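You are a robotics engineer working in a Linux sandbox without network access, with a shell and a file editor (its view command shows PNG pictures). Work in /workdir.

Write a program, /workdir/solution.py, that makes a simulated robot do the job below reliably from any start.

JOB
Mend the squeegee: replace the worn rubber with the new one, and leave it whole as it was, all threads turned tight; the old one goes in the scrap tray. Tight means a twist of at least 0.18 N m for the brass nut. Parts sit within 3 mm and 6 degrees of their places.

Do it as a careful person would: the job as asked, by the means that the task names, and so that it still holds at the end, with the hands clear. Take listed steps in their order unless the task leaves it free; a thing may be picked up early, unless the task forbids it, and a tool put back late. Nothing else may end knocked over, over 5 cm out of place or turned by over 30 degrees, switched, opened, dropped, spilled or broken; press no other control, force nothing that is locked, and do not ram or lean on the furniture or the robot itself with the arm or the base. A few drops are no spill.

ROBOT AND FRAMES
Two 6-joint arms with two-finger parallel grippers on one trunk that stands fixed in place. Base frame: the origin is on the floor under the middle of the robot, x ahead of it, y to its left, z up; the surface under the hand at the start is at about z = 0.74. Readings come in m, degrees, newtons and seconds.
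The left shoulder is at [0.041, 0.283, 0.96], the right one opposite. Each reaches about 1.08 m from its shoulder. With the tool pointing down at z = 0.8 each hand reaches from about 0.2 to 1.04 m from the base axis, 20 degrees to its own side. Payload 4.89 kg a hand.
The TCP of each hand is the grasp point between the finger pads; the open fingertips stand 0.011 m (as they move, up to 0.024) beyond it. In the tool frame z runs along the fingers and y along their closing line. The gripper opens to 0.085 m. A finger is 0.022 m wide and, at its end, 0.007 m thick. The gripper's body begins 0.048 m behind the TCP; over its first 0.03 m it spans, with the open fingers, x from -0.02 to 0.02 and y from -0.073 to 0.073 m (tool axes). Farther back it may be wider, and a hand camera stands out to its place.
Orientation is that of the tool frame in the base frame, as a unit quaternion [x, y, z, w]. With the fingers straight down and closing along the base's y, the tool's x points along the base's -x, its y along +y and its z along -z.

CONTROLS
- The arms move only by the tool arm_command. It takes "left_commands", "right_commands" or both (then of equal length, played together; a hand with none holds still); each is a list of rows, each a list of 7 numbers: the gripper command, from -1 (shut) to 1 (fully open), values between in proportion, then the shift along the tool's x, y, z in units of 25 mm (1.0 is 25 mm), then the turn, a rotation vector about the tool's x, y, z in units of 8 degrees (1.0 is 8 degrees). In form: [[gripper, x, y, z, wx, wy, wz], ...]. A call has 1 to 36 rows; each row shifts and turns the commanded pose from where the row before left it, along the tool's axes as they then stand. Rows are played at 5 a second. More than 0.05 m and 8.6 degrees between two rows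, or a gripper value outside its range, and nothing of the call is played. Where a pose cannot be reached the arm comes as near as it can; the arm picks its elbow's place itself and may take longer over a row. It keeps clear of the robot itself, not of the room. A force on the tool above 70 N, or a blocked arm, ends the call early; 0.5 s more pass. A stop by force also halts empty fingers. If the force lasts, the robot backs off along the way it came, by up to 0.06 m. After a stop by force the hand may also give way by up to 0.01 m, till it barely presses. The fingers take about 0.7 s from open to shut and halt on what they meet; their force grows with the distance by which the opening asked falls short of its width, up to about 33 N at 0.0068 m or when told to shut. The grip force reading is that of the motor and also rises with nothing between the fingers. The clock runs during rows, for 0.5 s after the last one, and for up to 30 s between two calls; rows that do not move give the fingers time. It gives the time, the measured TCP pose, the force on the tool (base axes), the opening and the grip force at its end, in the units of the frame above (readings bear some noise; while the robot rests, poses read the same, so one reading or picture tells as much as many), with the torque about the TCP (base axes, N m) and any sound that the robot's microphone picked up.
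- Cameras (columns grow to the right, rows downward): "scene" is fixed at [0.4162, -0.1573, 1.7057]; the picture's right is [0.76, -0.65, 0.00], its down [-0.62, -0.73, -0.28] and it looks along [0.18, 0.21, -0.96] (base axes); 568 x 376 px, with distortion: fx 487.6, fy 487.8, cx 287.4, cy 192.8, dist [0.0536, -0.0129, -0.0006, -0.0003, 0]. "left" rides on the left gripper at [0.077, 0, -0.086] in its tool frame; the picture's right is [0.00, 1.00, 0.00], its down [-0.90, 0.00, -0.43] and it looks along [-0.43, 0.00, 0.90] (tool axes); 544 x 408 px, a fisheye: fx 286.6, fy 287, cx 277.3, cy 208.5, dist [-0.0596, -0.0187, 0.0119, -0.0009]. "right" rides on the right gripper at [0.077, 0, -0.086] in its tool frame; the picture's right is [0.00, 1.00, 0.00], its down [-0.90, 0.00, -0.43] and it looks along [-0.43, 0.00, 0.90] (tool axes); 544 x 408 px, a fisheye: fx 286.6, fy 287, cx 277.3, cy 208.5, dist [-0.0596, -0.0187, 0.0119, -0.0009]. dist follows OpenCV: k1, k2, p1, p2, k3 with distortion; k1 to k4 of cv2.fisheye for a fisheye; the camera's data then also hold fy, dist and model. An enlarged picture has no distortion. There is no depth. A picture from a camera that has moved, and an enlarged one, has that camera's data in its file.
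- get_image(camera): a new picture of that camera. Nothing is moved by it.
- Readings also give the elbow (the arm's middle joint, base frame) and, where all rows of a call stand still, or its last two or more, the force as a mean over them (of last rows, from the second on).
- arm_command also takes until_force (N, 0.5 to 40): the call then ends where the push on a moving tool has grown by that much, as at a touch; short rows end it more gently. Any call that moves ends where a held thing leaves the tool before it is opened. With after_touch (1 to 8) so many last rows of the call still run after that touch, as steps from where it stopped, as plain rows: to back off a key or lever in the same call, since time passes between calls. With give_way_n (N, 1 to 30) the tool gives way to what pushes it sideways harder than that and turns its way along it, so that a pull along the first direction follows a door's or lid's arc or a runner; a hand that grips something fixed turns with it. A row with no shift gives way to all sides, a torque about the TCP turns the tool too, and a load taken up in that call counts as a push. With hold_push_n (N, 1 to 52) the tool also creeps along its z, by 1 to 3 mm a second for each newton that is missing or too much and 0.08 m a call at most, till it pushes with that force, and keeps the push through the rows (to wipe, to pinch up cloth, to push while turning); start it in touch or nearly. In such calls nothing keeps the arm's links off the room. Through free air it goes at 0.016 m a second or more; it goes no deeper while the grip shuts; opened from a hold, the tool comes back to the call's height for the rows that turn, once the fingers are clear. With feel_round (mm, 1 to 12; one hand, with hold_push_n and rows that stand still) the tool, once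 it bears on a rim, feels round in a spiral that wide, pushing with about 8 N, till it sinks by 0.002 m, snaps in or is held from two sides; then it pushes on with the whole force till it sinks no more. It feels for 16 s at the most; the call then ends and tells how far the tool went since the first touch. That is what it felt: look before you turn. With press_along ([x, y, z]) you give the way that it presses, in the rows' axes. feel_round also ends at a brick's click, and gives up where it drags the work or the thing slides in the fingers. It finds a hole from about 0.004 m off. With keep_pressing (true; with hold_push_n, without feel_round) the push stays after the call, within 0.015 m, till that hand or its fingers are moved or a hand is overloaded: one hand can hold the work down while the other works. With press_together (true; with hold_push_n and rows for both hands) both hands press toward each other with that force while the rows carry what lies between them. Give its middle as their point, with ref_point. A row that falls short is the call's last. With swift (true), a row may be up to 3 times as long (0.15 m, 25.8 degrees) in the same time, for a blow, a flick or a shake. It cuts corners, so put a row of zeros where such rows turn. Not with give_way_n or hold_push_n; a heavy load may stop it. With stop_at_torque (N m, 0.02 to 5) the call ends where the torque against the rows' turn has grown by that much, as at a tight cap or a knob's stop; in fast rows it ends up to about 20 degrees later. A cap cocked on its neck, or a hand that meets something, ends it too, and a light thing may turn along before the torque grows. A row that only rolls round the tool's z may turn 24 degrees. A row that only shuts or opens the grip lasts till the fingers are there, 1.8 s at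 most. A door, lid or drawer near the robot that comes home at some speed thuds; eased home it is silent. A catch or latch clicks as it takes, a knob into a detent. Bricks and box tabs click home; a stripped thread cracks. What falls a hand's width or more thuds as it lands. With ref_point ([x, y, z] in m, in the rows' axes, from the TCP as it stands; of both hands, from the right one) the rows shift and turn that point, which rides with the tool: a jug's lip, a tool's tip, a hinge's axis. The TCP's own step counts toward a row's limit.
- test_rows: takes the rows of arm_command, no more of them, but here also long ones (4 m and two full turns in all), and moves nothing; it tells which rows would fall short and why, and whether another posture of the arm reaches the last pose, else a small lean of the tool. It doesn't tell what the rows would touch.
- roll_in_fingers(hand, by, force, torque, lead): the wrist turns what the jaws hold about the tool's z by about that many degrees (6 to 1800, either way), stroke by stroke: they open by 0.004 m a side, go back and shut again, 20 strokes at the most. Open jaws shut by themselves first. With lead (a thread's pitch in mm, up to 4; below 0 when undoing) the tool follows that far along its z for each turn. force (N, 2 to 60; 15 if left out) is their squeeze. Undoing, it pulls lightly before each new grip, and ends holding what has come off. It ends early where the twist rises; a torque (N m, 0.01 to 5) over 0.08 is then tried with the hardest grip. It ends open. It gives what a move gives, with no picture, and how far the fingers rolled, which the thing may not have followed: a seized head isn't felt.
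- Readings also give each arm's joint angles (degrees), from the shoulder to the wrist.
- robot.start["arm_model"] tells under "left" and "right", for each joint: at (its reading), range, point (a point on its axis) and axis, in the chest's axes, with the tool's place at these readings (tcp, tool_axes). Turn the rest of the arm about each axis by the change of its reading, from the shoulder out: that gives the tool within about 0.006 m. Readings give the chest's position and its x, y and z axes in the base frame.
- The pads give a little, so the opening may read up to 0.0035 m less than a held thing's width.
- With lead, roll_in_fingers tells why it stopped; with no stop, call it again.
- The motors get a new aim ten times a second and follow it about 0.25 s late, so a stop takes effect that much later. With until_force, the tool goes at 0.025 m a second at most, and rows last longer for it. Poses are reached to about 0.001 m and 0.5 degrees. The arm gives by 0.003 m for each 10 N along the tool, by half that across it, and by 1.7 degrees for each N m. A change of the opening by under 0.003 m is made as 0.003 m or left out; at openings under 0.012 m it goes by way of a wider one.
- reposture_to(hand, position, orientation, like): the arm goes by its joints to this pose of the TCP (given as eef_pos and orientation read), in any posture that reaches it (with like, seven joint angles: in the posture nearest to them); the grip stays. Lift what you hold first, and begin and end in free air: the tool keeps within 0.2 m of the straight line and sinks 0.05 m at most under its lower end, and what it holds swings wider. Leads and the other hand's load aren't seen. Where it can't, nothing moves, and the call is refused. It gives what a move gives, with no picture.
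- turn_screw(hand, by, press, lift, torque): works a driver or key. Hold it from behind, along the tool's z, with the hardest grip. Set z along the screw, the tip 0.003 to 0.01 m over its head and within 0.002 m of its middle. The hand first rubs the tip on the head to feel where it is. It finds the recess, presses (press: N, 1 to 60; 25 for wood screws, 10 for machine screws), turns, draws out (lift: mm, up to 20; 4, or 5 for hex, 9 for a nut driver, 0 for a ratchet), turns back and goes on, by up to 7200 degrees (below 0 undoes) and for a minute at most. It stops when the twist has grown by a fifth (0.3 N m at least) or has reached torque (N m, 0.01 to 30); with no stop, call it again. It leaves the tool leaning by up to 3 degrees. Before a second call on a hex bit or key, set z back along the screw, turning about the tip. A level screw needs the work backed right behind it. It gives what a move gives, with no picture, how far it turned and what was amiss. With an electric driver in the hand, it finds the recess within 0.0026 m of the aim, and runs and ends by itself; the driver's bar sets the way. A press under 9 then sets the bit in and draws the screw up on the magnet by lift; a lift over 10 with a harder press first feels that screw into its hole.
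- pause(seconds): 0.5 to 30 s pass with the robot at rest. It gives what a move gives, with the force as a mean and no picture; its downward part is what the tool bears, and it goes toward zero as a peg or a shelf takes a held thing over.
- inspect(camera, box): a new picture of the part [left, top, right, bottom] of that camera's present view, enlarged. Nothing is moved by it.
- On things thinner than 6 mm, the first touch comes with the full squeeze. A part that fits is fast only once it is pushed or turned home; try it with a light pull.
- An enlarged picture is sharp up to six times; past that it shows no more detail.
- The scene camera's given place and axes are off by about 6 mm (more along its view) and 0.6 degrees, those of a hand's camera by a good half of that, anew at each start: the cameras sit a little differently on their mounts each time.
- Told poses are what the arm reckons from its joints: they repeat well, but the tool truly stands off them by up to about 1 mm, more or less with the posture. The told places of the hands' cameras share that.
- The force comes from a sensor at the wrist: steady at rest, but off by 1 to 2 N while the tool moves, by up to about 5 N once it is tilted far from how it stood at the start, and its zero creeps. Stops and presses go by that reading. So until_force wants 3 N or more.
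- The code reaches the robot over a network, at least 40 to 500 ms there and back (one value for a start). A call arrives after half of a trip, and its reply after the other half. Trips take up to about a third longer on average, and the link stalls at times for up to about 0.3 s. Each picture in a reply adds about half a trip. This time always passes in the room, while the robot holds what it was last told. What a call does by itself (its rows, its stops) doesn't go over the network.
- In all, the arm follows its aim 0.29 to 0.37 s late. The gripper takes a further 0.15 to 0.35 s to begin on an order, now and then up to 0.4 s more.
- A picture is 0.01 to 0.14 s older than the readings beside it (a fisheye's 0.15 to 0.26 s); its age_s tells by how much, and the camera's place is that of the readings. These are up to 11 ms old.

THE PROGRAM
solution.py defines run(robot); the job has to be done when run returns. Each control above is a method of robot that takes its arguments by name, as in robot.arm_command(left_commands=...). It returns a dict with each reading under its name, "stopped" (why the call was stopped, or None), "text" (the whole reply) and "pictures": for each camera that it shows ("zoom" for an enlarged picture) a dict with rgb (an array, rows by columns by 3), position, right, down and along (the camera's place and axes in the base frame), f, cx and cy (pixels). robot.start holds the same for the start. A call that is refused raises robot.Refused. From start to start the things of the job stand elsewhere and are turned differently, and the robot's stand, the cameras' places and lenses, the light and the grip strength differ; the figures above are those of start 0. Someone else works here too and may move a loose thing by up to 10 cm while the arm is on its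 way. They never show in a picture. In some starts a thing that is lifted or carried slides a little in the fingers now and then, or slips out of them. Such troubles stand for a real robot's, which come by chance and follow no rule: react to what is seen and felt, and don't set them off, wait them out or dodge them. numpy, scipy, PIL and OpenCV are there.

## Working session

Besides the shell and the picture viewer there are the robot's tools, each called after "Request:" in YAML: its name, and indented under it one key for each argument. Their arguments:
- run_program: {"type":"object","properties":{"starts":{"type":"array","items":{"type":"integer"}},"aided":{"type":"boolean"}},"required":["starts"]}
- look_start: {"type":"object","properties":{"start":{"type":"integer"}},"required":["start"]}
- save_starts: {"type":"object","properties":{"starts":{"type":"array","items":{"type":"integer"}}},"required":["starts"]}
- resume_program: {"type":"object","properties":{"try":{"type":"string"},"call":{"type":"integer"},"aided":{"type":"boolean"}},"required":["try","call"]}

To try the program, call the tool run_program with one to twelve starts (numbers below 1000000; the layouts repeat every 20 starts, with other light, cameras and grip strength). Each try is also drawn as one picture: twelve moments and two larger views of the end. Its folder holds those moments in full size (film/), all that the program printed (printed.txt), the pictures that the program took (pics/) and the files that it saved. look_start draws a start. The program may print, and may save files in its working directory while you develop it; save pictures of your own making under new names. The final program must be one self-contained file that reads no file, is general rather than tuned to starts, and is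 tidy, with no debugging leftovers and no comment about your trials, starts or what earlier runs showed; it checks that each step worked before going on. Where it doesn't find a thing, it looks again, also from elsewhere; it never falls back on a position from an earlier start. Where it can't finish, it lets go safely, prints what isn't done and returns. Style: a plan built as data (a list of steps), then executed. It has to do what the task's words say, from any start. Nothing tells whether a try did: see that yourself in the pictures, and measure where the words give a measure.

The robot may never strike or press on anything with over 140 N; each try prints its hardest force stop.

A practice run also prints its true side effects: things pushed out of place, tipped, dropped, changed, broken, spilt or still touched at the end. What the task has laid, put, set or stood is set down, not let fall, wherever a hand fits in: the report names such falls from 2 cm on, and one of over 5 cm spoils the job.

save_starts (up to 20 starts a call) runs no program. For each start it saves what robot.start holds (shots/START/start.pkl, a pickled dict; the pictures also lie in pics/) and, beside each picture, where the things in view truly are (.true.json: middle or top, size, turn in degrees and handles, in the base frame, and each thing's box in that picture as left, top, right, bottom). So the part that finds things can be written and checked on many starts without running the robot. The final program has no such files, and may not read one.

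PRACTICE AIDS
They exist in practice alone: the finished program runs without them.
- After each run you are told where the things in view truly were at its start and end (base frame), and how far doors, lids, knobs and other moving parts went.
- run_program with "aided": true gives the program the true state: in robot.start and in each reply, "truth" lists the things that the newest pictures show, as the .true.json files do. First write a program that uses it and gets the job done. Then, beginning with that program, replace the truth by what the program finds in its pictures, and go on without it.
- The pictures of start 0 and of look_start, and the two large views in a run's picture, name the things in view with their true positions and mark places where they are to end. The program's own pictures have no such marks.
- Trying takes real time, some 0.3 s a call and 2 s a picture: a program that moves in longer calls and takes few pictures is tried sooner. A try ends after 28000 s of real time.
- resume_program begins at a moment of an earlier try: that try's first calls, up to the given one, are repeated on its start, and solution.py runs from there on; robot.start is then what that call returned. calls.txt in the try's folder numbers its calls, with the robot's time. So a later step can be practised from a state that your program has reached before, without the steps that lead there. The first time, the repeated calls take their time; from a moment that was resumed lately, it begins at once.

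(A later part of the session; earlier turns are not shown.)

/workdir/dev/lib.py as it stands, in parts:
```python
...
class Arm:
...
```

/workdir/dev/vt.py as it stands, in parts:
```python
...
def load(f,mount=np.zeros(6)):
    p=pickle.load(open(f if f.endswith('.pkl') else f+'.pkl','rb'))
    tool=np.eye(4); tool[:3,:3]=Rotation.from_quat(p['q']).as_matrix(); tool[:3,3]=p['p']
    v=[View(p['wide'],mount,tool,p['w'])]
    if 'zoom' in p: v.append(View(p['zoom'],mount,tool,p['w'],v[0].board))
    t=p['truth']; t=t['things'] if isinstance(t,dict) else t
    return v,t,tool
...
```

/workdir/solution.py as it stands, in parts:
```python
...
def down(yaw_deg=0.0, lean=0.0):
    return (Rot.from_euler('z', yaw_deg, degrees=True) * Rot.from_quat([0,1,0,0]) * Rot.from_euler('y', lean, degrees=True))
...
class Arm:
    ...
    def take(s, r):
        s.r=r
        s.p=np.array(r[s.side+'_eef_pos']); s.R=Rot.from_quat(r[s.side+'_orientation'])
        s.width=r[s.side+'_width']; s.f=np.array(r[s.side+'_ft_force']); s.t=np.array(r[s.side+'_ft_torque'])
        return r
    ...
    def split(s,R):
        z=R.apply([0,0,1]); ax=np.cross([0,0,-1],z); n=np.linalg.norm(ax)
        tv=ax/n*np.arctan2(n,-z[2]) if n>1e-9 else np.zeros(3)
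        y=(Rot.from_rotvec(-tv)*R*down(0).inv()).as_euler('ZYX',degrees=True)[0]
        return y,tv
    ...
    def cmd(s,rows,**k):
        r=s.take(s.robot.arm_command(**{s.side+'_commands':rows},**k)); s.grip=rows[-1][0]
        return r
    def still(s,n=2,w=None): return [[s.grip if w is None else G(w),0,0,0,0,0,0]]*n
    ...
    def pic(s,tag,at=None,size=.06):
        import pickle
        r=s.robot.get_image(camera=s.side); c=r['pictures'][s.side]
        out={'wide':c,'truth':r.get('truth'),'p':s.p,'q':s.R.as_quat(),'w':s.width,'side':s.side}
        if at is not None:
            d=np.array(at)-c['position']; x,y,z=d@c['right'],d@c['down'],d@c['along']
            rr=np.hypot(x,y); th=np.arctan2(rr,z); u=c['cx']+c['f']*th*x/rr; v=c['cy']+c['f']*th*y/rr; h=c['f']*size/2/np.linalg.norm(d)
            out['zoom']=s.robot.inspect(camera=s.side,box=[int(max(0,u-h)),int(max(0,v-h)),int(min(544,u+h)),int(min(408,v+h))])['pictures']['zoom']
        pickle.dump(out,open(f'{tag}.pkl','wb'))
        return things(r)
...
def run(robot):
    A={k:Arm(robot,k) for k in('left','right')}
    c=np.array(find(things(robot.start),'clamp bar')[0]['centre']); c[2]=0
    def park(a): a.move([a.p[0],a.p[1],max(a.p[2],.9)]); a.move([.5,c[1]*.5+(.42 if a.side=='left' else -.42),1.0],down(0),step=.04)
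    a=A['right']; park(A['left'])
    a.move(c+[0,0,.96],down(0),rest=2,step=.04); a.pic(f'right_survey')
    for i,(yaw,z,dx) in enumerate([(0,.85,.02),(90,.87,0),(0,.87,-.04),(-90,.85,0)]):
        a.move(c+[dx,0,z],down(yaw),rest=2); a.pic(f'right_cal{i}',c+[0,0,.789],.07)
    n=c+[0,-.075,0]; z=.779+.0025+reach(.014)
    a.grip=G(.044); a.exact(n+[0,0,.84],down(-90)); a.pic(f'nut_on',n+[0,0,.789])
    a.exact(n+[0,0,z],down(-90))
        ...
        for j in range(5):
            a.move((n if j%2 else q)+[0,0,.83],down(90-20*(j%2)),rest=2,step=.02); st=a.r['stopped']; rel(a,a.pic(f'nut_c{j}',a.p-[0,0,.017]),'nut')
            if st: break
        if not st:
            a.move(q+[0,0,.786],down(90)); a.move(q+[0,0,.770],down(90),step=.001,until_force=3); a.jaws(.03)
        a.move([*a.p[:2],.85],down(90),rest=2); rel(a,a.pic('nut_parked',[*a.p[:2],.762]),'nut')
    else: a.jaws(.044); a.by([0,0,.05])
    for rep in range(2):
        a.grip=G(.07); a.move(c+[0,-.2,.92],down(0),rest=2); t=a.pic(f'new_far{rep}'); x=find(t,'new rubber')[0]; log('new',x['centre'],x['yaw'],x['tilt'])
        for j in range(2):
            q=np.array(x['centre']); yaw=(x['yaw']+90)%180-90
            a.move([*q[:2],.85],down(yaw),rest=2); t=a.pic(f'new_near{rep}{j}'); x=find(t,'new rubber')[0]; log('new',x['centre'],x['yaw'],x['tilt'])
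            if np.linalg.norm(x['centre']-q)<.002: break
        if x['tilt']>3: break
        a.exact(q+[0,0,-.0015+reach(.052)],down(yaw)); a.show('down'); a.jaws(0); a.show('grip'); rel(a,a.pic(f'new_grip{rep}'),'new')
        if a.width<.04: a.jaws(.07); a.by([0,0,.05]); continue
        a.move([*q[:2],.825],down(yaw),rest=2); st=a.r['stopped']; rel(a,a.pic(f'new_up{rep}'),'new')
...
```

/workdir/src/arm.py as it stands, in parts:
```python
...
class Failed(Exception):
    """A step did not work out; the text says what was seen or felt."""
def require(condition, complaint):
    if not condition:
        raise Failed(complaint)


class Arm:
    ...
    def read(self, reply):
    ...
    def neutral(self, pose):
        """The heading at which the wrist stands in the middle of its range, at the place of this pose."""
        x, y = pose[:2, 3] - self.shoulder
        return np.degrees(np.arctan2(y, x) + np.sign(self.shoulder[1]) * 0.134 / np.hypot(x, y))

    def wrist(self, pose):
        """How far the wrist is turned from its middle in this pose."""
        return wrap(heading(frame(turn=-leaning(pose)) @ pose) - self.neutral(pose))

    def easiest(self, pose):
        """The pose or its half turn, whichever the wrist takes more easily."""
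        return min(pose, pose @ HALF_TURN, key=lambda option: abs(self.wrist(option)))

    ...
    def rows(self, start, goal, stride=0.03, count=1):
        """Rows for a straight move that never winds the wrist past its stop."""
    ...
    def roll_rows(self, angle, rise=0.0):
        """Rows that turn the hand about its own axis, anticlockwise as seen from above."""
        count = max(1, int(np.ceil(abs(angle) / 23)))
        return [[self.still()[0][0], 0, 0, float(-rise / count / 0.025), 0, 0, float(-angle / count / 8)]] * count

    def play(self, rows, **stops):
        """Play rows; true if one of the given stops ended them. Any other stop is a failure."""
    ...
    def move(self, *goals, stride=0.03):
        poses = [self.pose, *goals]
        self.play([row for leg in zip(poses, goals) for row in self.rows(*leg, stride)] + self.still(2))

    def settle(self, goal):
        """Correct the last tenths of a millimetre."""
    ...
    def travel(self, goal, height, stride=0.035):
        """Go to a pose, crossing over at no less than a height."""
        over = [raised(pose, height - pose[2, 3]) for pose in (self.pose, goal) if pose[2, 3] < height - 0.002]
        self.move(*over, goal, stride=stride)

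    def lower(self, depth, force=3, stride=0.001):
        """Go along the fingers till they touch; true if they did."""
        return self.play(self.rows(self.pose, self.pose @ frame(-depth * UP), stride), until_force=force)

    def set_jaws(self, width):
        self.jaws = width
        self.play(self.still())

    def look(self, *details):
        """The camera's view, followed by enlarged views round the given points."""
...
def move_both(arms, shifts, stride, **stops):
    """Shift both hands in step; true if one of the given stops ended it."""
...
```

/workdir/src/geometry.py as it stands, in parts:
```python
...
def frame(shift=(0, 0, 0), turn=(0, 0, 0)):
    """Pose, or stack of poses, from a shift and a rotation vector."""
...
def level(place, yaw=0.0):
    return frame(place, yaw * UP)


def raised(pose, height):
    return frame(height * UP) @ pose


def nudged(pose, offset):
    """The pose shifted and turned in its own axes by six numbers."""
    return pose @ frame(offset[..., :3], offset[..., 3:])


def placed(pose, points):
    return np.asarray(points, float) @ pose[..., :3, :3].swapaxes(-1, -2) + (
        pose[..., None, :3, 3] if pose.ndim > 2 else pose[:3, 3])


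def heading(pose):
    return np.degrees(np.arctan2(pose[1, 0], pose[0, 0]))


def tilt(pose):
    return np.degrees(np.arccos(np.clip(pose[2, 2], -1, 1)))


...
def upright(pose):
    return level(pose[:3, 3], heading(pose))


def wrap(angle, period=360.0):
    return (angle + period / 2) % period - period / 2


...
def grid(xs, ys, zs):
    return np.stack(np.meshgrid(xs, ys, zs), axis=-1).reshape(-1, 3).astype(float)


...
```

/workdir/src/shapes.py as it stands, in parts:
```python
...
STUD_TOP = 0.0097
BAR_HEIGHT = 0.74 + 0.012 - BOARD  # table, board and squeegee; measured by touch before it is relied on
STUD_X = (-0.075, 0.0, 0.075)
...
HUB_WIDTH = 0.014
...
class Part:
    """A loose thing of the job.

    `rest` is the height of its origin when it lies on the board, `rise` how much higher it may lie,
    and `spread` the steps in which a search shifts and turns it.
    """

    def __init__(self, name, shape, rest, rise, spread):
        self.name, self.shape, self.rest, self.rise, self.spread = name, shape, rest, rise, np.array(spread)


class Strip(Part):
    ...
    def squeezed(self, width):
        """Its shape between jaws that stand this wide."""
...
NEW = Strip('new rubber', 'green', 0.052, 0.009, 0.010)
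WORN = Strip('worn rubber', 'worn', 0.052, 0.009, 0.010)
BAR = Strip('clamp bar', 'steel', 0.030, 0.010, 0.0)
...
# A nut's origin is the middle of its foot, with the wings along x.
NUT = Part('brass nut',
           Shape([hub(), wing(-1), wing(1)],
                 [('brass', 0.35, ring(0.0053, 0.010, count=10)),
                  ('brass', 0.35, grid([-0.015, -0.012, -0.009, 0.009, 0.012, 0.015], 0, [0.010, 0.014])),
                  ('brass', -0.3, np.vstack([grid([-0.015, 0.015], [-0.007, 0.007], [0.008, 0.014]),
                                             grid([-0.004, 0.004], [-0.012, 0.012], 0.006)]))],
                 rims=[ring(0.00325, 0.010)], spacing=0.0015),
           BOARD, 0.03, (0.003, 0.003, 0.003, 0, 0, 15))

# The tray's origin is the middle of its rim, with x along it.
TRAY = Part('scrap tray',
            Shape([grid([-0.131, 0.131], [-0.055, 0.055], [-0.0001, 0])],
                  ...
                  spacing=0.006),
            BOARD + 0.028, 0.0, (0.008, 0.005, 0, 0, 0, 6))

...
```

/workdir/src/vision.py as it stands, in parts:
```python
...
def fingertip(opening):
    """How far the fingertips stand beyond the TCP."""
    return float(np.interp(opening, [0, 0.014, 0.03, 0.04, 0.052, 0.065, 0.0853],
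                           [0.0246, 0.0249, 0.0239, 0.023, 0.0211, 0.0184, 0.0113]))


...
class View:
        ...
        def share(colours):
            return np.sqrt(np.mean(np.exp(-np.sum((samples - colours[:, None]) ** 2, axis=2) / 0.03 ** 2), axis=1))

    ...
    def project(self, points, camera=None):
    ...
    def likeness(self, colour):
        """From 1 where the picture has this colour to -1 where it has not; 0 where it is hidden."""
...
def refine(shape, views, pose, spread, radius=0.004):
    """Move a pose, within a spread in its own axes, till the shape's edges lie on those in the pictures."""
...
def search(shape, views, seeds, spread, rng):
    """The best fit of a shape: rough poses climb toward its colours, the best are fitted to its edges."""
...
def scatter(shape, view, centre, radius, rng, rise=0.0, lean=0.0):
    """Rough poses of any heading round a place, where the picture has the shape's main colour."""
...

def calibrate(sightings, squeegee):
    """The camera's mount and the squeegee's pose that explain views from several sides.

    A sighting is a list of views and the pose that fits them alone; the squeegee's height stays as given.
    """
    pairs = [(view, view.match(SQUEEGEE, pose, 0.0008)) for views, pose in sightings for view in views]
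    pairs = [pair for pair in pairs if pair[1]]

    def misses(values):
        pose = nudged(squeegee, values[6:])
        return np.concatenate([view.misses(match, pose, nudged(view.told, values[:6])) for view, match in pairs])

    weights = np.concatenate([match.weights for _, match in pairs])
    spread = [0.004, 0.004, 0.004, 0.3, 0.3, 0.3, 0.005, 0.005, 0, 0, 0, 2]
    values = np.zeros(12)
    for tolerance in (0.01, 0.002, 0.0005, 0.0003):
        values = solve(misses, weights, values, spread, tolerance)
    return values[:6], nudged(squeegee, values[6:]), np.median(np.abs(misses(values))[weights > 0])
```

```bash
cd /workdir; cat > src/bench.py <<'E'

# ---------------------------------------------------------------- finding, taking and setting down

CROSSING = 0.075  # an empty hand crosses the work with its TCP this high
CLEARANCE = STUD_TOP + 0.007  # a carried part's lowest point stays this high
LOOKOUTS = [(-0.05, 0.0), (-0.05, 0.14), (-0.05, -0.14), (-0.17, 0.0)]
NUT_GRIP = 0.0025 + fingertip(HUB_WIDTH)  # height of the TCP over the foot of a nut that it holds
NUT_OPENING = 0.044
BITE = 0.006  # how far the fingertips reach down the sides of a strip

Load = namedtuple('Load', 'key grasp origin width')


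class Bench:
    """Both arms, what is known of the things before them, and the skills that all steps share."""

    def __init__(self, robot):
        self.rng = np.random.default_rng(0)
        self.arms = [Arm(robot, 'left'), Arm(robot, 'right')]
        self.arm = self.arms[0]
        self.frames = {}  # the squeegee's pose as each arm measures it
        self.places = {}  # where each part was last seen; the nuts go by their numbers
        self.load = None

    @property
    def squeegee(self):
        return self.frames[self.arm]

    def at(self, x, y, z, yaw=0.0):
        return self.squeegee @ level([x, y, z], yaw)

    def height(self, pose):
        return pose[2, 3] - self.squeegee[2, 3]

    def go(self, pose, arm=None):
        (arm or self.arm).travel(pose, (self.squeegee[2, 3] if self.frames else BAR_HEIGHT) + CROSSING)

    def park(self, arm):
        aside = level([0.5, arm.shoulder[1] + (self.squeegee[1, 3] / 2 if self.frames else 0), 1.0])
        if np.linalg.norm(arm.place - aside[:3, 3]) > 0.03:
            self.go(aside, arm)

    def switch(self, arm):
        """Work with this arm; the other one gets out of its way."""
        self.park(self.arms[arm is self.arms[0]])
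        self.arm = arm
        return arm

    def use(self, *poses):
        return self.switch(min(self.arms, key=lambda arm: max(map(arm.distance, poses))))

    def look_from(self, pose, *details):
        self.go(pose)
        return self.arm.look(*details)

    def fit_near(self, shape, views, pose, spread):
        """The best fit within a few times the spread of a pose."""
        seeds = nudged(pose, self.rng.normal(size=(2000, 6)) * spread * 1.5)
        return search(shape, views, seeds, np.array(spread), self.rng)

    def fit_within(self, part, views, pose, radius, avoid):
        """The best fit of any heading within a radius of a pose, away from the poses to avoid."""
        centre = np.append(pose[:2, 3], self.squeegee[2, 3] + part.rest)
        seeds = scatter(part.shape, views[-1], centre, radius, self.rng, part.rise, part.spread[3] * 1.5)
        for other in avoid:
            seeds = seeds[np.linalg.norm(seeds[:, :2, 3] - other[:2, 3], axis=1) > 0.022]
        return search(part.shape, views, seeds, part.spread, self.rng) if len(seeds) else Fit(pose, -1, 0)

    def spot(self, part, guess, avoid=()):
        """A view that shows a part, and its rough pose. The search widens from where it is thought to be."""
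        self.arm.jaws = OPEN
        for x, y in LOOKOUTS:
            lookout = level([guess[0, 3] + x, guess[1, 3] + y, self.squeegee[2, 3] + 0.15], heading(guess))
            views = self.look_from(self.arm.easiest(lookout))
            for radius in (0.03, 0.13, 0.33):
                fit = self.fit_within(part, views, guess, radius, avoid)
                if fit.colour > 0.4 and fit.edges > part.doubtful:
                    return views, fit.pose
        raise Failed(f'the {part.name} is not to be seen')

    def locate(self, part, key=None, avoid=()):
        """The pose of a part on which two views agree."""
        key = part if key is None else key
        views, pose = self.spot(part, self.places[key], avoid)
        for turn in (0, 50, -50):
            above = raised(upright(pose), max(0.085, 0.06 - self.height(pose))) @ frame(turn=turn * UP)
            views = views[-1:] + self.look_from(self.arm.easiest(above))
            fit = self.fit_within(part, views, pose, 0.04, avoid)
            if fit.colour > 0.4:
                pose = self.places[key] = fit.pose
                if fit.edges > part.certain:
                    return pose
        raise Failed(f'the views of the {part.name} do not agree')

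    def feel(self, spot, margin, force=3):
        """How far over a spot the shut fingers meet something, pressing with a force."""
        self.arm.jaws = SHUT
        self.go(self.arm.easiest(raised(spot, fingertip(SHUT) + margin)))
        require(self.arm.lower(margin + 0.012, force), 'the fingers met nothing')
        return self.arm.place[2] - fingertip(SHUT) - spot[2, 3]

    def reach(self, grip, opening, slack):
        """Lower the open fingers to a grip; true if nothing kept them more than the slack from it."""
        arm = self.arm
        arm.jaws = opening
        self.go(grip @ frame(0.028 * UP))
        arm.settle(grip @ frame(0.028 * UP))
        if not arm.play(arm.rows(arm.pose, grip, 0.003), until_force=4):
            return True
        return placed(np.linalg.inv(grip), arm.place)[2] < slack

    def take(self, key, pose, width, lowest, clearance=CLEARANCE):
        """Shut the fingers on a part at this pose and lift its lowest point clear of the work."""
        arm = self.arm
        arm.set_jaws(SHUT)
        require(abs(arm.width - width + 0.001) < 0.003, f'the fingers shut to {arm.width * 1000:.0f} mm')
        self.load = Load(key, np.linalg.inv(arm.pose) @ pose, pose, arm.width)
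        rise = max(0.012, self.squeegee[2, 3] + clearance - lowest)
        require(not arm.play(arm.rows(arm.pose, raised(arm.pose, rise), 0.005), until_force=12), 'the part is caught')

    def holding(self):
        return self.load is not None and self.arm.width > self.load.width - 0.003

    def hand_for(self, pose):
        return pose @ np.linalg.inv(self.load.grasp)

    def carry(self, pose, turned_by=1.0):
        """Bring the load to a pose; it has its last heading after the given share of the way."""
        aim = self.hand_for(pose)
        self.arm.move(frame((1 - turned_by) * (self.arm.place - aim[:3, 3])) @ aim, aim, stride=0.02)
        require(self.holding(), 'the part slipped out of the fingers')

    def regard_load(self, shape, spread, *details):
        """Measure anew how the load sits in the fingers."""
        pose = self.arm.pose @ self.load.grasp
        views = self.arm.look(*(placed(pose, point) for point in details))
        fit = refine(shape, views, pose, spread)
        if fit.edges < 0.75:
            fit = max(fit, self.fit_near(shape, views, pose, spread), key=lambda option: option.edges)
        require(fit.edges > 0.6, 'the part in the fingers is not clearly seen')
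        if np.trace(np.linalg.inv(pose) @ fit.pose) < 2:
            fit = fit._replace(pose=fit.pose @ HALF_TURN)
        self.load = self.load._replace(grasp=np.linalg.inv(self.arm.pose) @ fit.pose)

    def lower_load(self, pose):
        """Lower the load toward a pose till it bears on something; gives how far over the pose that is."""
        arm, aim = self.arm, self.hand_for(pose)
        if not arm.play(arm.rows(arm.pose, raised(aim, 0.005), 0.003), until_force=4):
            arm.play(arm.rows(arm.pose, raised(arm.pose, -0.012), 0.001), until_force=3)
        require(self.holding(), 'the part slipped out of the fingers')
        return arm.place[2] - aim[2, 3]

    def release(self):
        """Open the fingers a little and draw them clear."""
        arm = self.arm
        if self.load:
            self.places[self.load.key] = arm.pose @ self.load.grasp
            self.load = None
        if arm.jaws == SHUT:
            arm.set_jaws(min(arm.width + 0.012, OPEN))
        arm.move(arm.pose @ frame(0.035 * UP))

    def let_go(self):
        """After a failure: put back what is still held and lift the hand clear."""
        try:
            if self.holding():
                arm, origin = self.arm, self.load.origin
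                rise = max(0.0, CLEARANCE + 0.005 - self.height(arm.pose @ self.load.grasp))
                arm.move(raised(arm.pose, rise), stride=0.005)
                self.carry(raised(origin, max(0.012, CLEARANCE + 0.005 - self.height(origin))))
                self.lower_load(origin)
        finally:
            self.release()

    def pick_strip(self, strip, pose, goal):
        """Take a strip across its middle, or beside that where the fingers find no room."""
        arm = self.arm
        pose = upright(pose) if tilt(pose) < 2 else pose
        turn = min(np.eye(4), HALF_TURN, key=lambda turn: max(abs(arm.wrist(end @ turn)) for end in (pose, goal)))
        depth = strip.thickness / 2 - BITE + fingertip(strip.width)
        for along in (0, 0.025, -0.025):
            if self.reach(pose @ frame([along, 0, depth]) @ turn, strip.width + 0.013, slack=0.001):
                return self.take(strip, pose, strip.width, placed(pose, strip.shape.hulls[0].points)[:, 2].min())
            arm.move(arm.pose @ frame(0.02 * UP))
        raise Failed(f'the fingers find no room beside the {strip.name}')

    def see_nut(self, pose, rise):
        """Views from over a place, and the nut that stands there at up to a rise, if there is one."""
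        self.arm.jaws = NUT_OPENING
        views = self.look_from(self.arm.easiest(raised(pose, 0.072)), placed(pose, 0.01 * UP))
        seeds = pose @ frame(self.rng.uniform([-0.006, -0.006, -0.001], [0.006, 0.006, rise], (4000, 3)),
                             self.rng.uniform(-90, 90, (4000, 1)) * UP)
        fit = search(NUT.shape, views[1:], seeds, np.array([0.0015, 0.0015, 0.0015, 0, 0, 8]), self.rng)
        return views, fit.pose if fit.colour > 0.45 and fit.edges > 0.75 else None

    def find_nut(self, number):
        """The pose of a loose nut: the one left under this number, or else one that no other number claims."""
        nut = self.see_nut(upright(self.places[number]), 0.002)[1]
        if nut is None:
            others = [self.places[other] for other in range(len(STUD_X)) if other != number]
            nut = self.see_nut(self.locate(NUT, number, others), 0.002)[1]
        require(nut is not None, 'the nut does not stand upright')
        self.places[number] = nut
        return nut

    def pick_nut(self, number):
        nut = self.find_nut(number)
        require(self.reach(self.arm.easiest(raised(nut, NUT_GRIP)), 0.03, slack=0.002), 'the nut is boxed in')
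        passes_others = abs(placed(np.linalg.inv(self.squeegee), nut[:3, 3])[0] - STUD_X[number]) > 0.03
        self.take(number, nut, HUB_WIDTH, nut[2, 3], CLEARANCE + 0.008 * passes_others)

E
python - <<'E'
s=open('/workdir/src/shapes.py').read()
s=s.replace('''    and `spread` the steps in which a search shifts and turns it.
    """

    def __init__(self, name, shape, rest, rise, spread):
        self.name, self.shape, self.rest, self.rise, self.spread = name, shape, rest, rise, np.array(spread)
''','''    and `spread` the steps in which a search shifts and turns it. A fit is worth a closer look if the
    share of its edges that show in the pictures is over `doubtful`, and is trusted over `certain`.
    """

    def __init__(self, name, shape, rest, rise, spread, doubtful=0.4, certain=0.65):
        self.name, self.shape, self.rest, self.rise, self.spread = name, shape, rest, rise, np.array(spread)
        self.doubtful, self.certain = doubtful, certain
''').replace("(0.008, 0.005, 0, 0, 0, 6))","(0.008, 0.005, 0, 0, 0, 6), doubtful=0.15, certain=0.25)").replace("(0.003, 0.003, 0.003, 0, 0, 15))","(0.003, 0.003, 0.003, 0, 0, 15), certain=0.5)")
open('/workdir/src/shapes.py','w').write(s)
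E
```

```text
(no output)
```

```bash
cd /workdir; cat > src/job.py <<'E'

# ---------------------------------------------------------------- the steps

SEARCH_PLACES = [(0.66, 0.0), (0.66, 0.25), (0.66, -0.25), (0.45, 0.0), (0.45, 0.3), (0.45, -0.3), (0.8, 0.0)]
NUT_ROW = -0.108  # the nuts wait on the board behind the cradle
STACK_ROW = 0.075  # the bar and the worn rubber wait in front of it
THREAD = 0.006  # how far a nut travels on its stud
FIRST_WING_ANGLE = 28  # started at this angle to the bar, a nut ends with its wings about along it
TIGHT = 0.26  # N m, well over the 0.18 asked for


class Job(Bench):

    def find_squeegee(self):
        for x, y in SEARCH_PLACES:
            lookout = level([x, y, BAR_HEIGHT + 0.2])
            self.use(lookout).jaws = OPEN
            views = self.look_from(lookout)
            seeds = scatter(SQUEEGEE, views[0], np.array([x, y, BAR_HEIGHT]), 0.3, self.rng)
            fit = search(SQUEEGEE, views, seeds, TRAY.spread, self.rng)
            if fit.colour > 0.35 and fit.edges > 0.25:
                self.frames = {arm: fit.pose for arm in self.arms}
                return
        raise Failed('the squeegee is not to be seen')

    def measure_squeegee(self, side):
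        """View it from three sides and touch its bar; that also tells how this hand's camera sits."""
        arm = self.switch(next(arm for arm in self.arms if arm.side == side))
        arm.jaws, rough, sightings = OPEN, self.squeegee, []
        facing = arm.neutral(rough) + wrap(heading(rough) - arm.neutral(rough), 90)
        for turn, height in ((0, 0.14), (90, 0.09), (0, 0.075), (-90, 0.075)):
            views = self.look_from(level(raised(rough, height)[:3, 3], facing + turn), placed(rough, 0.01 * UP))
            rough = self.fit_near(SQUEEGEE, views[:1], rough, (0.005, 0.004, 0, 0, 0, 1)).pose
            fit = refine(SQUEEGEE, views, rough, (0.003, 0.003, 0.004, 0.5, 0.5, 1), 0.003)
            require(fit.colour > 0.35 and fit.edges > 0.5, 'the squeegee is not clearly seen')
            sightings.append((views, fit.pose))
        _, rough, _ = calibrate(sightings, rough)
        rough = raised(rough, self.feel(rough @ frame([STUD_X[2] / 2, 0, 0]), 0.012))
        mount, squeegee, error = calibrate(sightings, rough)
        require(error < 0.0005, 'the views of the squeegee do not agree')
        arm.mount, arm.board_colour, self.frames[arm] = mount, sightings[2][0][0].board, squeegee
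        self.places.update({number: self.at(x, 0, 0) for number, x in enumerate(STUD_X)})

    def find_part(self, part):
        self.places[part] = self.spot(part, level(self.squeegee[:3, 3]))[1]

    def see_stud(self, number):
        return self.see_nut(self.at(STUD_X[number], 0, 0), STUD_TOP)

    def wound_up(self, pose, direction):
        """The pose or its half turn, whichever leaves the wrist room for a long stroke."""
        return pose if -150 <= direction * self.arm.wrist(pose) < 30 else pose @ HALF_TURN

    def strokes(self, number, direction, **stops):
        """Turn the nut between the fingers by half turns, anticlockwise for direction 1.

        Yields after each, with the nut still held: its height, and whether a stop ended the stroke.
        """
        arm = self.arm
        axis, height = arm.place.copy(), self.height(arm.pose) - NUT_GRIP
        for _ in range(24):
            self.rest_force, self.rest_twist = arm.force, arm.twist
            arm.jaws, angle = SHUT, 90 * direction - arm.wrist(arm.pose)
            rise = np.clip(height + PITCH * angle / 360, 0, max(THREAD, height)) - height
            stopped = arm.play(arm.still() + arm.roll_rows(angle, rise), **stops)
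            require(abs(arm.width - HUB_WIDTH) < 0.003, 'the nut is not between the fingers')
            height += rise
            yield height, stopped
            axis[2], arm.jaws = self.squeegee[2, 3] + height + NUT_GRIP, NUT_OPENING
            back = -180 * direction if direction * arm.wrist(arm.pose) > 30 else 0
            arm.play(arm.still() + arm.rows(arm.pose, level(axis, heading(arm.pose))) + arm.roll_rows(back))
        raise Failed(f'nut {number + 1} turns without end')

    def grip_on_stud(self, nut, direction):
        nut = raised(nut, -self.height(nut)) if self.height(nut) < 0.001 else nut
        grip = self.wound_up(raised(nut, NUT_GRIP), direction)
        require(self.reach(grip, NUT_OPENING, slack=0.001), 'the fingers do not get round the nut')
        self.arm.settle(grip)

    def comes_free(self):
        """Try the held nut with a light pull."""
        arm, held = self.arm, self.arm.pose
        arm.move(raised(held, 0.003))
        if arm.force[2] - self.rest_force[2] > -1.5:
            return True
        arm.move(held)
        return False

    def take_nut_off(self, number):
        arm = self.use(self.squeegee)
        nut = self.see_stud(number)[1]
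        if nut is None:
            self.pick_nut(number)
        else:
            self.grip_on_stud(nut, 1)
            at_top = 0
            for height, _ in self.strokes(number, 1):
                at_top += height > THREAD - 0.0002
                if at_top > 1 and self.comes_free():
                    break
            nut = arm.pose @ frame(-NUT_GRIP * UP)
            self.take(number, nut, HUB_WIDTH, nut[2, 3])
        wait = self.at(STUD_X[number], NUT_ROW, BOARD)
        wait = min(wait, wait @ HALF_TURN, key=lambda pose: abs(arm.wrist(self.hand_for(pose)) - arm.wrist(arm.pose)))
        self.load = self.load._replace(origin=wait)
        self.carry(raised(wait, self.height(arm.pose @ self.load.grasp) - BOARD))
        self.lower_load(wait)
        self.release()
        require(self.height(self.find_nut(number)) < BOARD + 0.003, 'the nut does not stand on the board')

    def lift_stack(self):
        """The handle's ridge leaves no room for a finger, so both hands take the bar and rubber by the ends."""
        inward = []
        for arm in self.arms:
            squeegee = self.frames[arm]
            end = np.sign(squeegee[1, 0] * arm.shoulder[1])
            corner = squeegee @ level([end * (HALF_LENGTH + 0.004), 0.004, CRADLE_TOP], 90 + 90 * end)
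            arm.jaws = 0.02
            touching = corner @ frame(turn=[0, -4, 0]) @ frame([-0.011, 0, fingertip(arm.jaws)])
            self.go(raised(touching, 0.02), arm)
            arm.settle(raised(touching, 0.02))
            require(not arm.lower(0.016, 4, 0.003) and arm.lower(0.008), "the cradle's end is not where it was seen")
            arm.move(raised(arm.pose, 0.0008))
            inward.append(corner[:3, 0])
        inward, rest = np.array(inward), [arm.force for arm in self.arms]

        def squeeze():
            return np.mean([(force - arm.force) @ way for arm, force, way in zip(self.arms, rest, inward)])

        try:
            move_both(self.arms, 0.004 * inward, 0.002)
            for _ in range(8):
                if squeeze() < 10:
                    move_both(self.arms, 0.001 * inward, 0.002)
            for shift, stride in ((0.036 * UP, 0.003), (STACK_ROW * self.squeegee[:3, 1], 0.01)):
                require(squeeze() > 5, 'the hands have no hold on the worn rubber')
                move_both(self.arms, [shift, shift], stride)
        finally:
            move_both(self.arms, [-0.052 * UP] * 2, 0.002, until_force=4)
            move_both(self.arms, -0.008 * inward, 0.002)
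            move_both(self.arms, [0.08 * UP] * 2, 0.02)

    def bare_studs(self):
        self.lift_stack()
        self.places[WORN] = self.at(0, STACK_ROW + WORN.hole_offset, WORN.rest)
        self.places[BAR] = self.at(0, STACK_ROW, BAR.rest + WORN.thickness)
        self.use(self.squeegee).jaws = OPEN
        view, = self.look_from(self.arm.easiest(self.at(0, 0, 0.11)))
        ledge = placed(self.squeegee, grid(ALONG, [-0.008, 0.011], LEDGE))
        require(view.at(view.likeness('handle'), view.project(ledge)).mean() > 0, 'the studs are still covered')

    def measure_studs(self, views, searching):
        spread = (0.0015, 0.0015, 0.0003, 0, 0, 0.7)
        fit = (self.fit_near(STUDS, views, self.squeegee, spread) if searching
               else refine(STUDS, views, self.squeegee, spread, 0.0015))
        if fit.edges > 0.55 and self.squeegee[:3, 0] @ fit.pose[:3, 0] < 0:
            fit = fit._replace(pose=fit.pose @ HALF_TURN)
        if fit.edges > 0.55:
            self.frames[self.arm] = raised(fit.pose, -self.height(fit.pose))
        return fit.edges > 0.55

    def put_on_studs(self, strip):
        """Measure the studs from beside them and the held strip over them, then slide it down."""
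        arm, seat = self.arm, SEATS[strip]
        over = CLEARANCE + strip.thickness / 2 - seat[2, 3]
        ahead = np.sign(self.hand_for(self.squeegee @ seat)[:3, 0] @ self.squeegee[:3, 0])
        for x, y in ((0, 0), (0, 0), (0, 0.001), (0, -0.001), (0.001, 0), (-0.001, 0)):
            self.carry(self.at(0.015 * ahead, 0.065, seat[2, 3] + over), turned_by=0.35)
            studs = placed(self.squeegee, [[STUD_X[0] * ahead, 0, 0.005], [0, 0, 0.005]])
            require(self.measure_studs(arm.look(*studs), searching=True), 'the studs are not clearly seen')
            goal = self.at(x, y, 0) @ seat
            self.carry(raised(goal, over))
            self.regard_load(strip.squeezed(arm.width), (0.004, 0.001, 0.002, 1.5, 2, 0.7),
                             [STUD_X[0] * ahead, -strip.hole_offset, 0], [0, -strip.hole_offset, 0])
            arm.settle(self.hand_for(raised(goal, over)))
            lowest = max(0.0, RIDGE_TOP + BITE - seat[2, 3] - strip.thickness / 2)
            if self.lower_load(raised(goal, lowest)) < 0.008:
                return self.release()
            arm.move(self.hand_for(raised(goal, over)), stride=0.005)
        raise Failed(f'the {strip.name} does not go onto the studs')

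    def off_seat(self, strip, pose):
        """How far a strip's ends lie beside and above their places on the studs."""
        ends = grid([STUD_X[0], STUD_X[2]], -strip.hole_offset, -strip.thickness / 2)
        holes = placed(np.linalg.inv(self.squeegee) @ pose, ends)
        beside = np.hypot(np.abs(holes[:, 0]) - STUD_X[2], holes[:, 1]).max()
        return beside, holes[:, 2].max() - SEATS[strip][2, 3] + strip.thickness / 2

    def fit_strip(self, strip):
        self.use(self.places[strip], self.squeegee)
        pose, goal = self.locate(strip), self.squeegee @ SEATS[strip]
        beside, above = self.off_seat(strip, pose)
        if beside > 0.003 or above > 0.015:
            if not strip.hole_offset and pose[:3, 0] @ goal[:3, 0] < 0:
                pose = pose @ HALF_TURN
            self.pick_strip(strip, pose, goal)
            self.put_on_studs(strip)
            beside, above = self.off_seat(strip, self.locate(strip))
            require(beside < 0.003 and above < 0.015, f'the {strip.name} does not lie on the studs')
        top = SEATS[strip][2, 3] + strip.thickness / 2
        for x in (STUD_X[0] / 2, STUD_X[2] / 2):
            gap = self.feel(self.at(x, 0, top), max(above, 0) + 0.005, force=6)
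        require(abs(gap) < 0.0015, f'the {strip.name} does not lie flat in its seat')

    def in_tray(self, pose, tray):
        corners = placed(np.linalg.inv(tray) @ pose, WORN.shape.hulls[0].points)
        return np.all(np.abs(corners[:, :2]) < np.add(TRAY_INSIDE, 0.002)) and corners[:, 2].max() < -0.007

    def scrap_worn(self):
        arm = self.use(self.places[WORN], self.places[TRAY])
        tray, pose = self.locate(TRAY), self.locate(WORN)
        if self.in_tray(pose, tray):
            return
        goals = [raised(tray, WORN.thickness / 2 - TRAY_DEPTH) @ turn for turn in (np.eye(4), HALF_TURN)]
        start = arm.easiest(pose)
        goal = min(goals, key=lambda goal: abs(arm.wrist(goal)) + abs(arm.wrist(goal) - arm.wrist(start)))
        self.pick_strip(WORN, start, goal)
        self.carry(raised(goal, CLEARANCE + WORN.thickness / 2 - self.height(goal)))
        require(self.lower_load(goal) < 0.005, 'the worn rubber does not go down into the tray')
        self.release()
        require(self.in_tray(self.locate(WORN), self.locate(TRAY)), 'the worn rubber does not lie in the tray')

    def start_nut(self, number):
        """Set a loose nut on the tip of its stud."""
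        arm = self.arm
        self.pick_nut(number)
        goal = self.at(STUD_X[number], 0, THREAD, FIRST_WING_ANGLE)
        goal = self.wound_up(self.hand_for(goal), -1) @ self.load.grasp
        self.carry(raised(goal, self.height(arm.pose @ self.load.grasp) - THREAD))
        self.regard_load(NUT.shape, (0.002, 0.0007, 0.002, 1, 4, 6), 0.01 * UP)
        grasp = self.load.grasp
        require(np.hypot(*grasp[:2, 3]) < 0.0015 and tilt(grasp) < 5, 'the nut has slid in the fingers')
        self.load = self.load._replace(grasp=upright(grasp))
        arm.settle(self.hand_for(raised(goal, CLEARANCE - THREAD)))
        require(abs(self.lower_load(goal)) < 0.002, 'the nut does not go onto the stud')
        self.places[number], self.load = goal, None

    def snug(self):
        """Go on in small steps till the twist, read twice at rest, is enough; false if it does not rise."""
        arm, twists = self.arm, []
        while arm.wrist(arm.pose) > -155 and (len(twists) < 8 or max(twists[-2:]) > 0.08):
            arm.play(arm.roll_rows(-5) + arm.still(2))
            twists.append(arm.twist - self.rest_twist)
            if len(twists) > 1 and min(twists[-2:]) > TIGHT:
                return True
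        return False

    def put_nut_on(self, number):
        arm = self.use(self.squeegee)
        views, nut = self.see_stud(number)
        if nut is None:
            self.measure_studs(views, searching=False)
            self.start_nut(number)
        else:
            self.grip_on_stud(nut, -1)
            arm.set_jaws(SHUT)
        if self.height(arm.pose) - NUT_GRIP > THREAD - 0.002:
            arm.move(raised(arm.pose, -0.0012))
        for _, stopped in self.strokes(number, -1, stop_at_torque=0.1):
            if stopped and self.snug():
                break
        arm.set_jaws(NUT_OPENING)
        self.release()
        nut = self.see_stud(number)[1]
        require(nut is not None and self.height(nut) < 0.0015, 'the nut is not down on the bar')
        self.places[number] = nut

    def withdraw(self):
        for arm in self.arms:
            self.park(arm)


# ---------------------------------------------------------------- the plan

Step = namedtuple('Step', 'title action arguments')

PLAN = [
    Step('find the squeegee', Job.find_squeegee, ()),
    *(Step(f'measure it with the {side} hand', Job.measure_squeegee, (side,)) for side in ('left', 'right')),
    *(Step(f'find the {part.name}', Job.find_part, (part,)) for part in (NEW, TRAY)),
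    *(Step(f'take nut {number + 1} off', Job.take_nut_off, (number,)) for number in (0, 1, 2)),
    Step('lift the clamp bar and the worn rubber off', Job.bare_studs, ()),
    *(Step(f'put the {strip.name} on the studs', Job.fit_strip, (strip,)) for strip in (NEW, BAR)),
    Step('lay the worn rubber in the scrap tray', Job.scrap_worn, ()),
    *(Step(f'put nut {number + 1} on and turn it tight', Job.put_nut_on, (number,)) for number in (1, 0, 2)),
]
ATTEMPTS = 5


def attempt(title, action, *arguments, robot):
    """Run an action; true if it worked, else it says why not."""
    try:
        action(*arguments)
    except (Failed, robot.Refused) as failure:
        print(f'{title}: {failure}')
        return False
    return True


def run(robot):
    job = Job(robot)
    for index, step in enumerate(PLAN):
        for _ in range(ATTEMPTS):
            if attempt(step.title, step.action, job, *step.arguments, robot=robot):
                break
            attempt('let go', job.let_go, robot=robot)
        else:
            print('Not done:', '; '.join(left.title for left in PLAN[index:]))
            break
    else:
        print('Done: the squeegee has its new rubber, its nuts are tight and the worn rubber is in the tray.')
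    attempt('withdraw', job.withdraw, robot=robot)
E
cat > dev/hook.py <<'E'


# ======== development hook (not part of the final program)
import pickle as _pk, time as _tm
np.set_printoptions(precision=4, suppress=True, linewidth=220)
def _log(*a):
    with open('log.txt', 'a') as f: print(*a, file=f)
class _Proxy:
    def __init__(s, robot): s._r = robot; s.n = 0; s.truth = []; s.time = robot.start['time_s']; s.pics = 0
    def __getattr__(s, name):
        f = getattr(s._r, name)
        if name in ('start', 'Refused'): return f
        def call(**k):
            r = f(**k); s.n += 1; s.time = r.get('time_s', s.time)
            t = r.get('truth')
            if t and name == 'get_image': s.truth = t['things'] if isinstance(t, dict) else t
            if name == 'arm_command':
                for side in ('left', 'right'):
                    if side + '_commands' in k:
                        H = frame(r[side + '_eef_pos'], Rotation.from_quat(r[side + '_orientation']).as_rotvec(degrees=True)) @ FLIP
                        more = [l for l in r['text'].split('\n') if l and not l.startswith(('left', 'right', 'chest', 'time', 'stopped'))]
                        _log(f"   .{s.n} {s.time:.0f}s {side[0]} n{len(k[side + '_commands'])}", H[:3, 3], f'y{heading(H):.1f} t{tilt(H):.1f} w', r[side + '_width'], 'f', r[side + '_ft_force'], 'tz', r[side + '_ft_torque'][2], {a: b for a, b in k.items() if 'commands' not in a} or '', (r['stopped'] or '')[:75], str(more)[:100] if more else '')
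            return r
        return call
_P = None; _J = None
_NAMES = {id(NEW.shape): 'new rubber', id(WORN.shape): 'worn rubber', id(BAR.shape): 'clamp bar', id(NUT.shape): 'brass nut', id(TRAY.shape): 'scrap tray', id(SQUEEGEE): 'clamp bar', id(STUDS): 'handle'}
_look = Arm.look
def _look2(self, *d):
    v = _look(self, *d); _P.pics += 1
    for w in v: w.tag = _P.pics
    out = {'views': [dict(w.lens, rgb=cv2.imencode('.png', w.lens['rgb'])[1]) for w in v], 'mount': self.mount, 'tool': self.pose @ FLIP, 'w': self.width, 'board': self.board_colour, 'truth': _P.truth, 'side': self.side, 'squeegee': _J.frames.get(self)}
    _pk.dump(out, open(f'v{_P.pics:03d}.pkl', 'wb')); return v
Arm.look = _look2
def _report(kind, shape, views, fit):
    name = _NAMES.get(id(shape)) or {'green': 'new rubber', 'steel': 'clamp bar', 'worn': 'worn rubber'}[shape.spots[0][0]]
    p = fit.pose; c = placed(p, {'brass nut': [0, 0, .01], 'scrap tray': [0, 0, -.014], 'handle': [0, -.024, -.009]}.get(name, [0, 0, -.005 * (shape is SQUEEGEE)]))
    xs = [x for x in _P.truth if name in x['name']]; e = ''
    if xs:
        x = min(xs, key=lambda x: np.linalg.norm(x['centre'] - c)); e = f"ERR {((c - x['centre']) * 1e3).round(1)} yaw {wrap(heading(p) - x['yaw'] - 90 * (name == 'scrap tray'), 180):.1f} true tilt {x['tilt']}"
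    _log(f'  {kind} {name} v{[w.tag for w in views]}', p[:3, 3], f'y{heading(p):.1f} t{tilt(p):.1f} col {fit.colour:.2f} edg {fit.edges:.2f}', e)
_search, _refine, _calibrate = search, refine, calibrate
_depth = [0]
def search(shape, views, *a):
    _depth[0] += 1; fit = _search(shape, views, *a); _depth[0] -= 1; _report('search', shape, views, fit); return fit
def refine(shape, views, *a):
    fit = _refine(shape, views, *a)
    if not _depth[0]: _report('refine', shape, views, fit)
    return fit
def calibrate(*a):
    r = _calibrate(*a); _log('  calibrate', r[0] * [1e3, 1e3, 1e3, 1, 1, 1], r[1][:3, 3], round(heading(r[1]), 2), round(r[2] * 1e3, 2)); return r
_KEYS = {'NEW': NEW, 'WORN': WORN, 'BAR': BAR, 'TRAY': TRAY}
_attempt = attempt
def attempt(title, action, *arguments, robot):
    j = _J; names = {v: k for k, v in _KEYS.items()}
    st = {'arms': [(a.mount.tolist(), None if a.board_colour is None else a.board_colour.tolist(), a.jaws) for a in j.arms], 'arm': j.arms.index(j.arm), 'frames': [j.frames[a].tolist() for a in j.arms] if j.frames else None, 'places': {names.get(k, k): v.tolist() for k, v in j.places.items()}, 'title': title}
    open(f'state{_P.n:04d}.txt', 'w').write(repr(st).replace('np.float64', 'float'))
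    _log(f'== {title} (call {_P.n}, {_P.time:.0f}s)')
    def wrapped(*a):
        try: action(*a)
        except Exception as e: _log('!! FAILED', repr(e)); raise
    return _attempt(title, wrapped, *arguments, robot=robot)
_init = Job.__init__
def _init2(self, robot):
    global _J
    _init(self, robot); _J = self
    if _STATE:
        for a, (m, b, w) in zip(self.arms, _STATE['arms']): a.mount, a.board_colour, a.jaws = np.array(m), b and np.array(b), w
        self.arm = self.arms[_STATE['arm']]; self.frames = dict(zip(self.arms, map(np.array, _STATE['frames'])))
        self.places = {_KEYS.get(k, k): np.array(v) for k, v in _STATE['places'].items()}
Job.__init__ = _init2
_run = run
_STATE = None; _LAST = None
def run(robot):
    global _P
    _P = _Proxy(robot)
    titles = [s.title for s in PLAN]
    PLAN[:] = PLAN[titles.index(_STATE['title']) if _STATE else 0:next(i + 1 for i, t in enumerate(titles) if _LAST in t) if _LAST else None]
    _run(_P); _log('END', _P.time)
E
cat > build.sh <<'E'
#!/bin/bash
# build.sh [extra files...]: concatenates the sources into solution.py
cd /workdir; cat src/{head,geometry,shapes,vision,arm,bench,job}.py "$@" > solution.py; python -c "import solution" && wc -l solution.py
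E
chmod +x build.sh; ./build.sh dev/hook.py; df -h /workdir | tail -1; du -sh runs
```

```text
1181 solution.py
/dev/vda        252G  2.2G   79G   3% /
792M	runs
```

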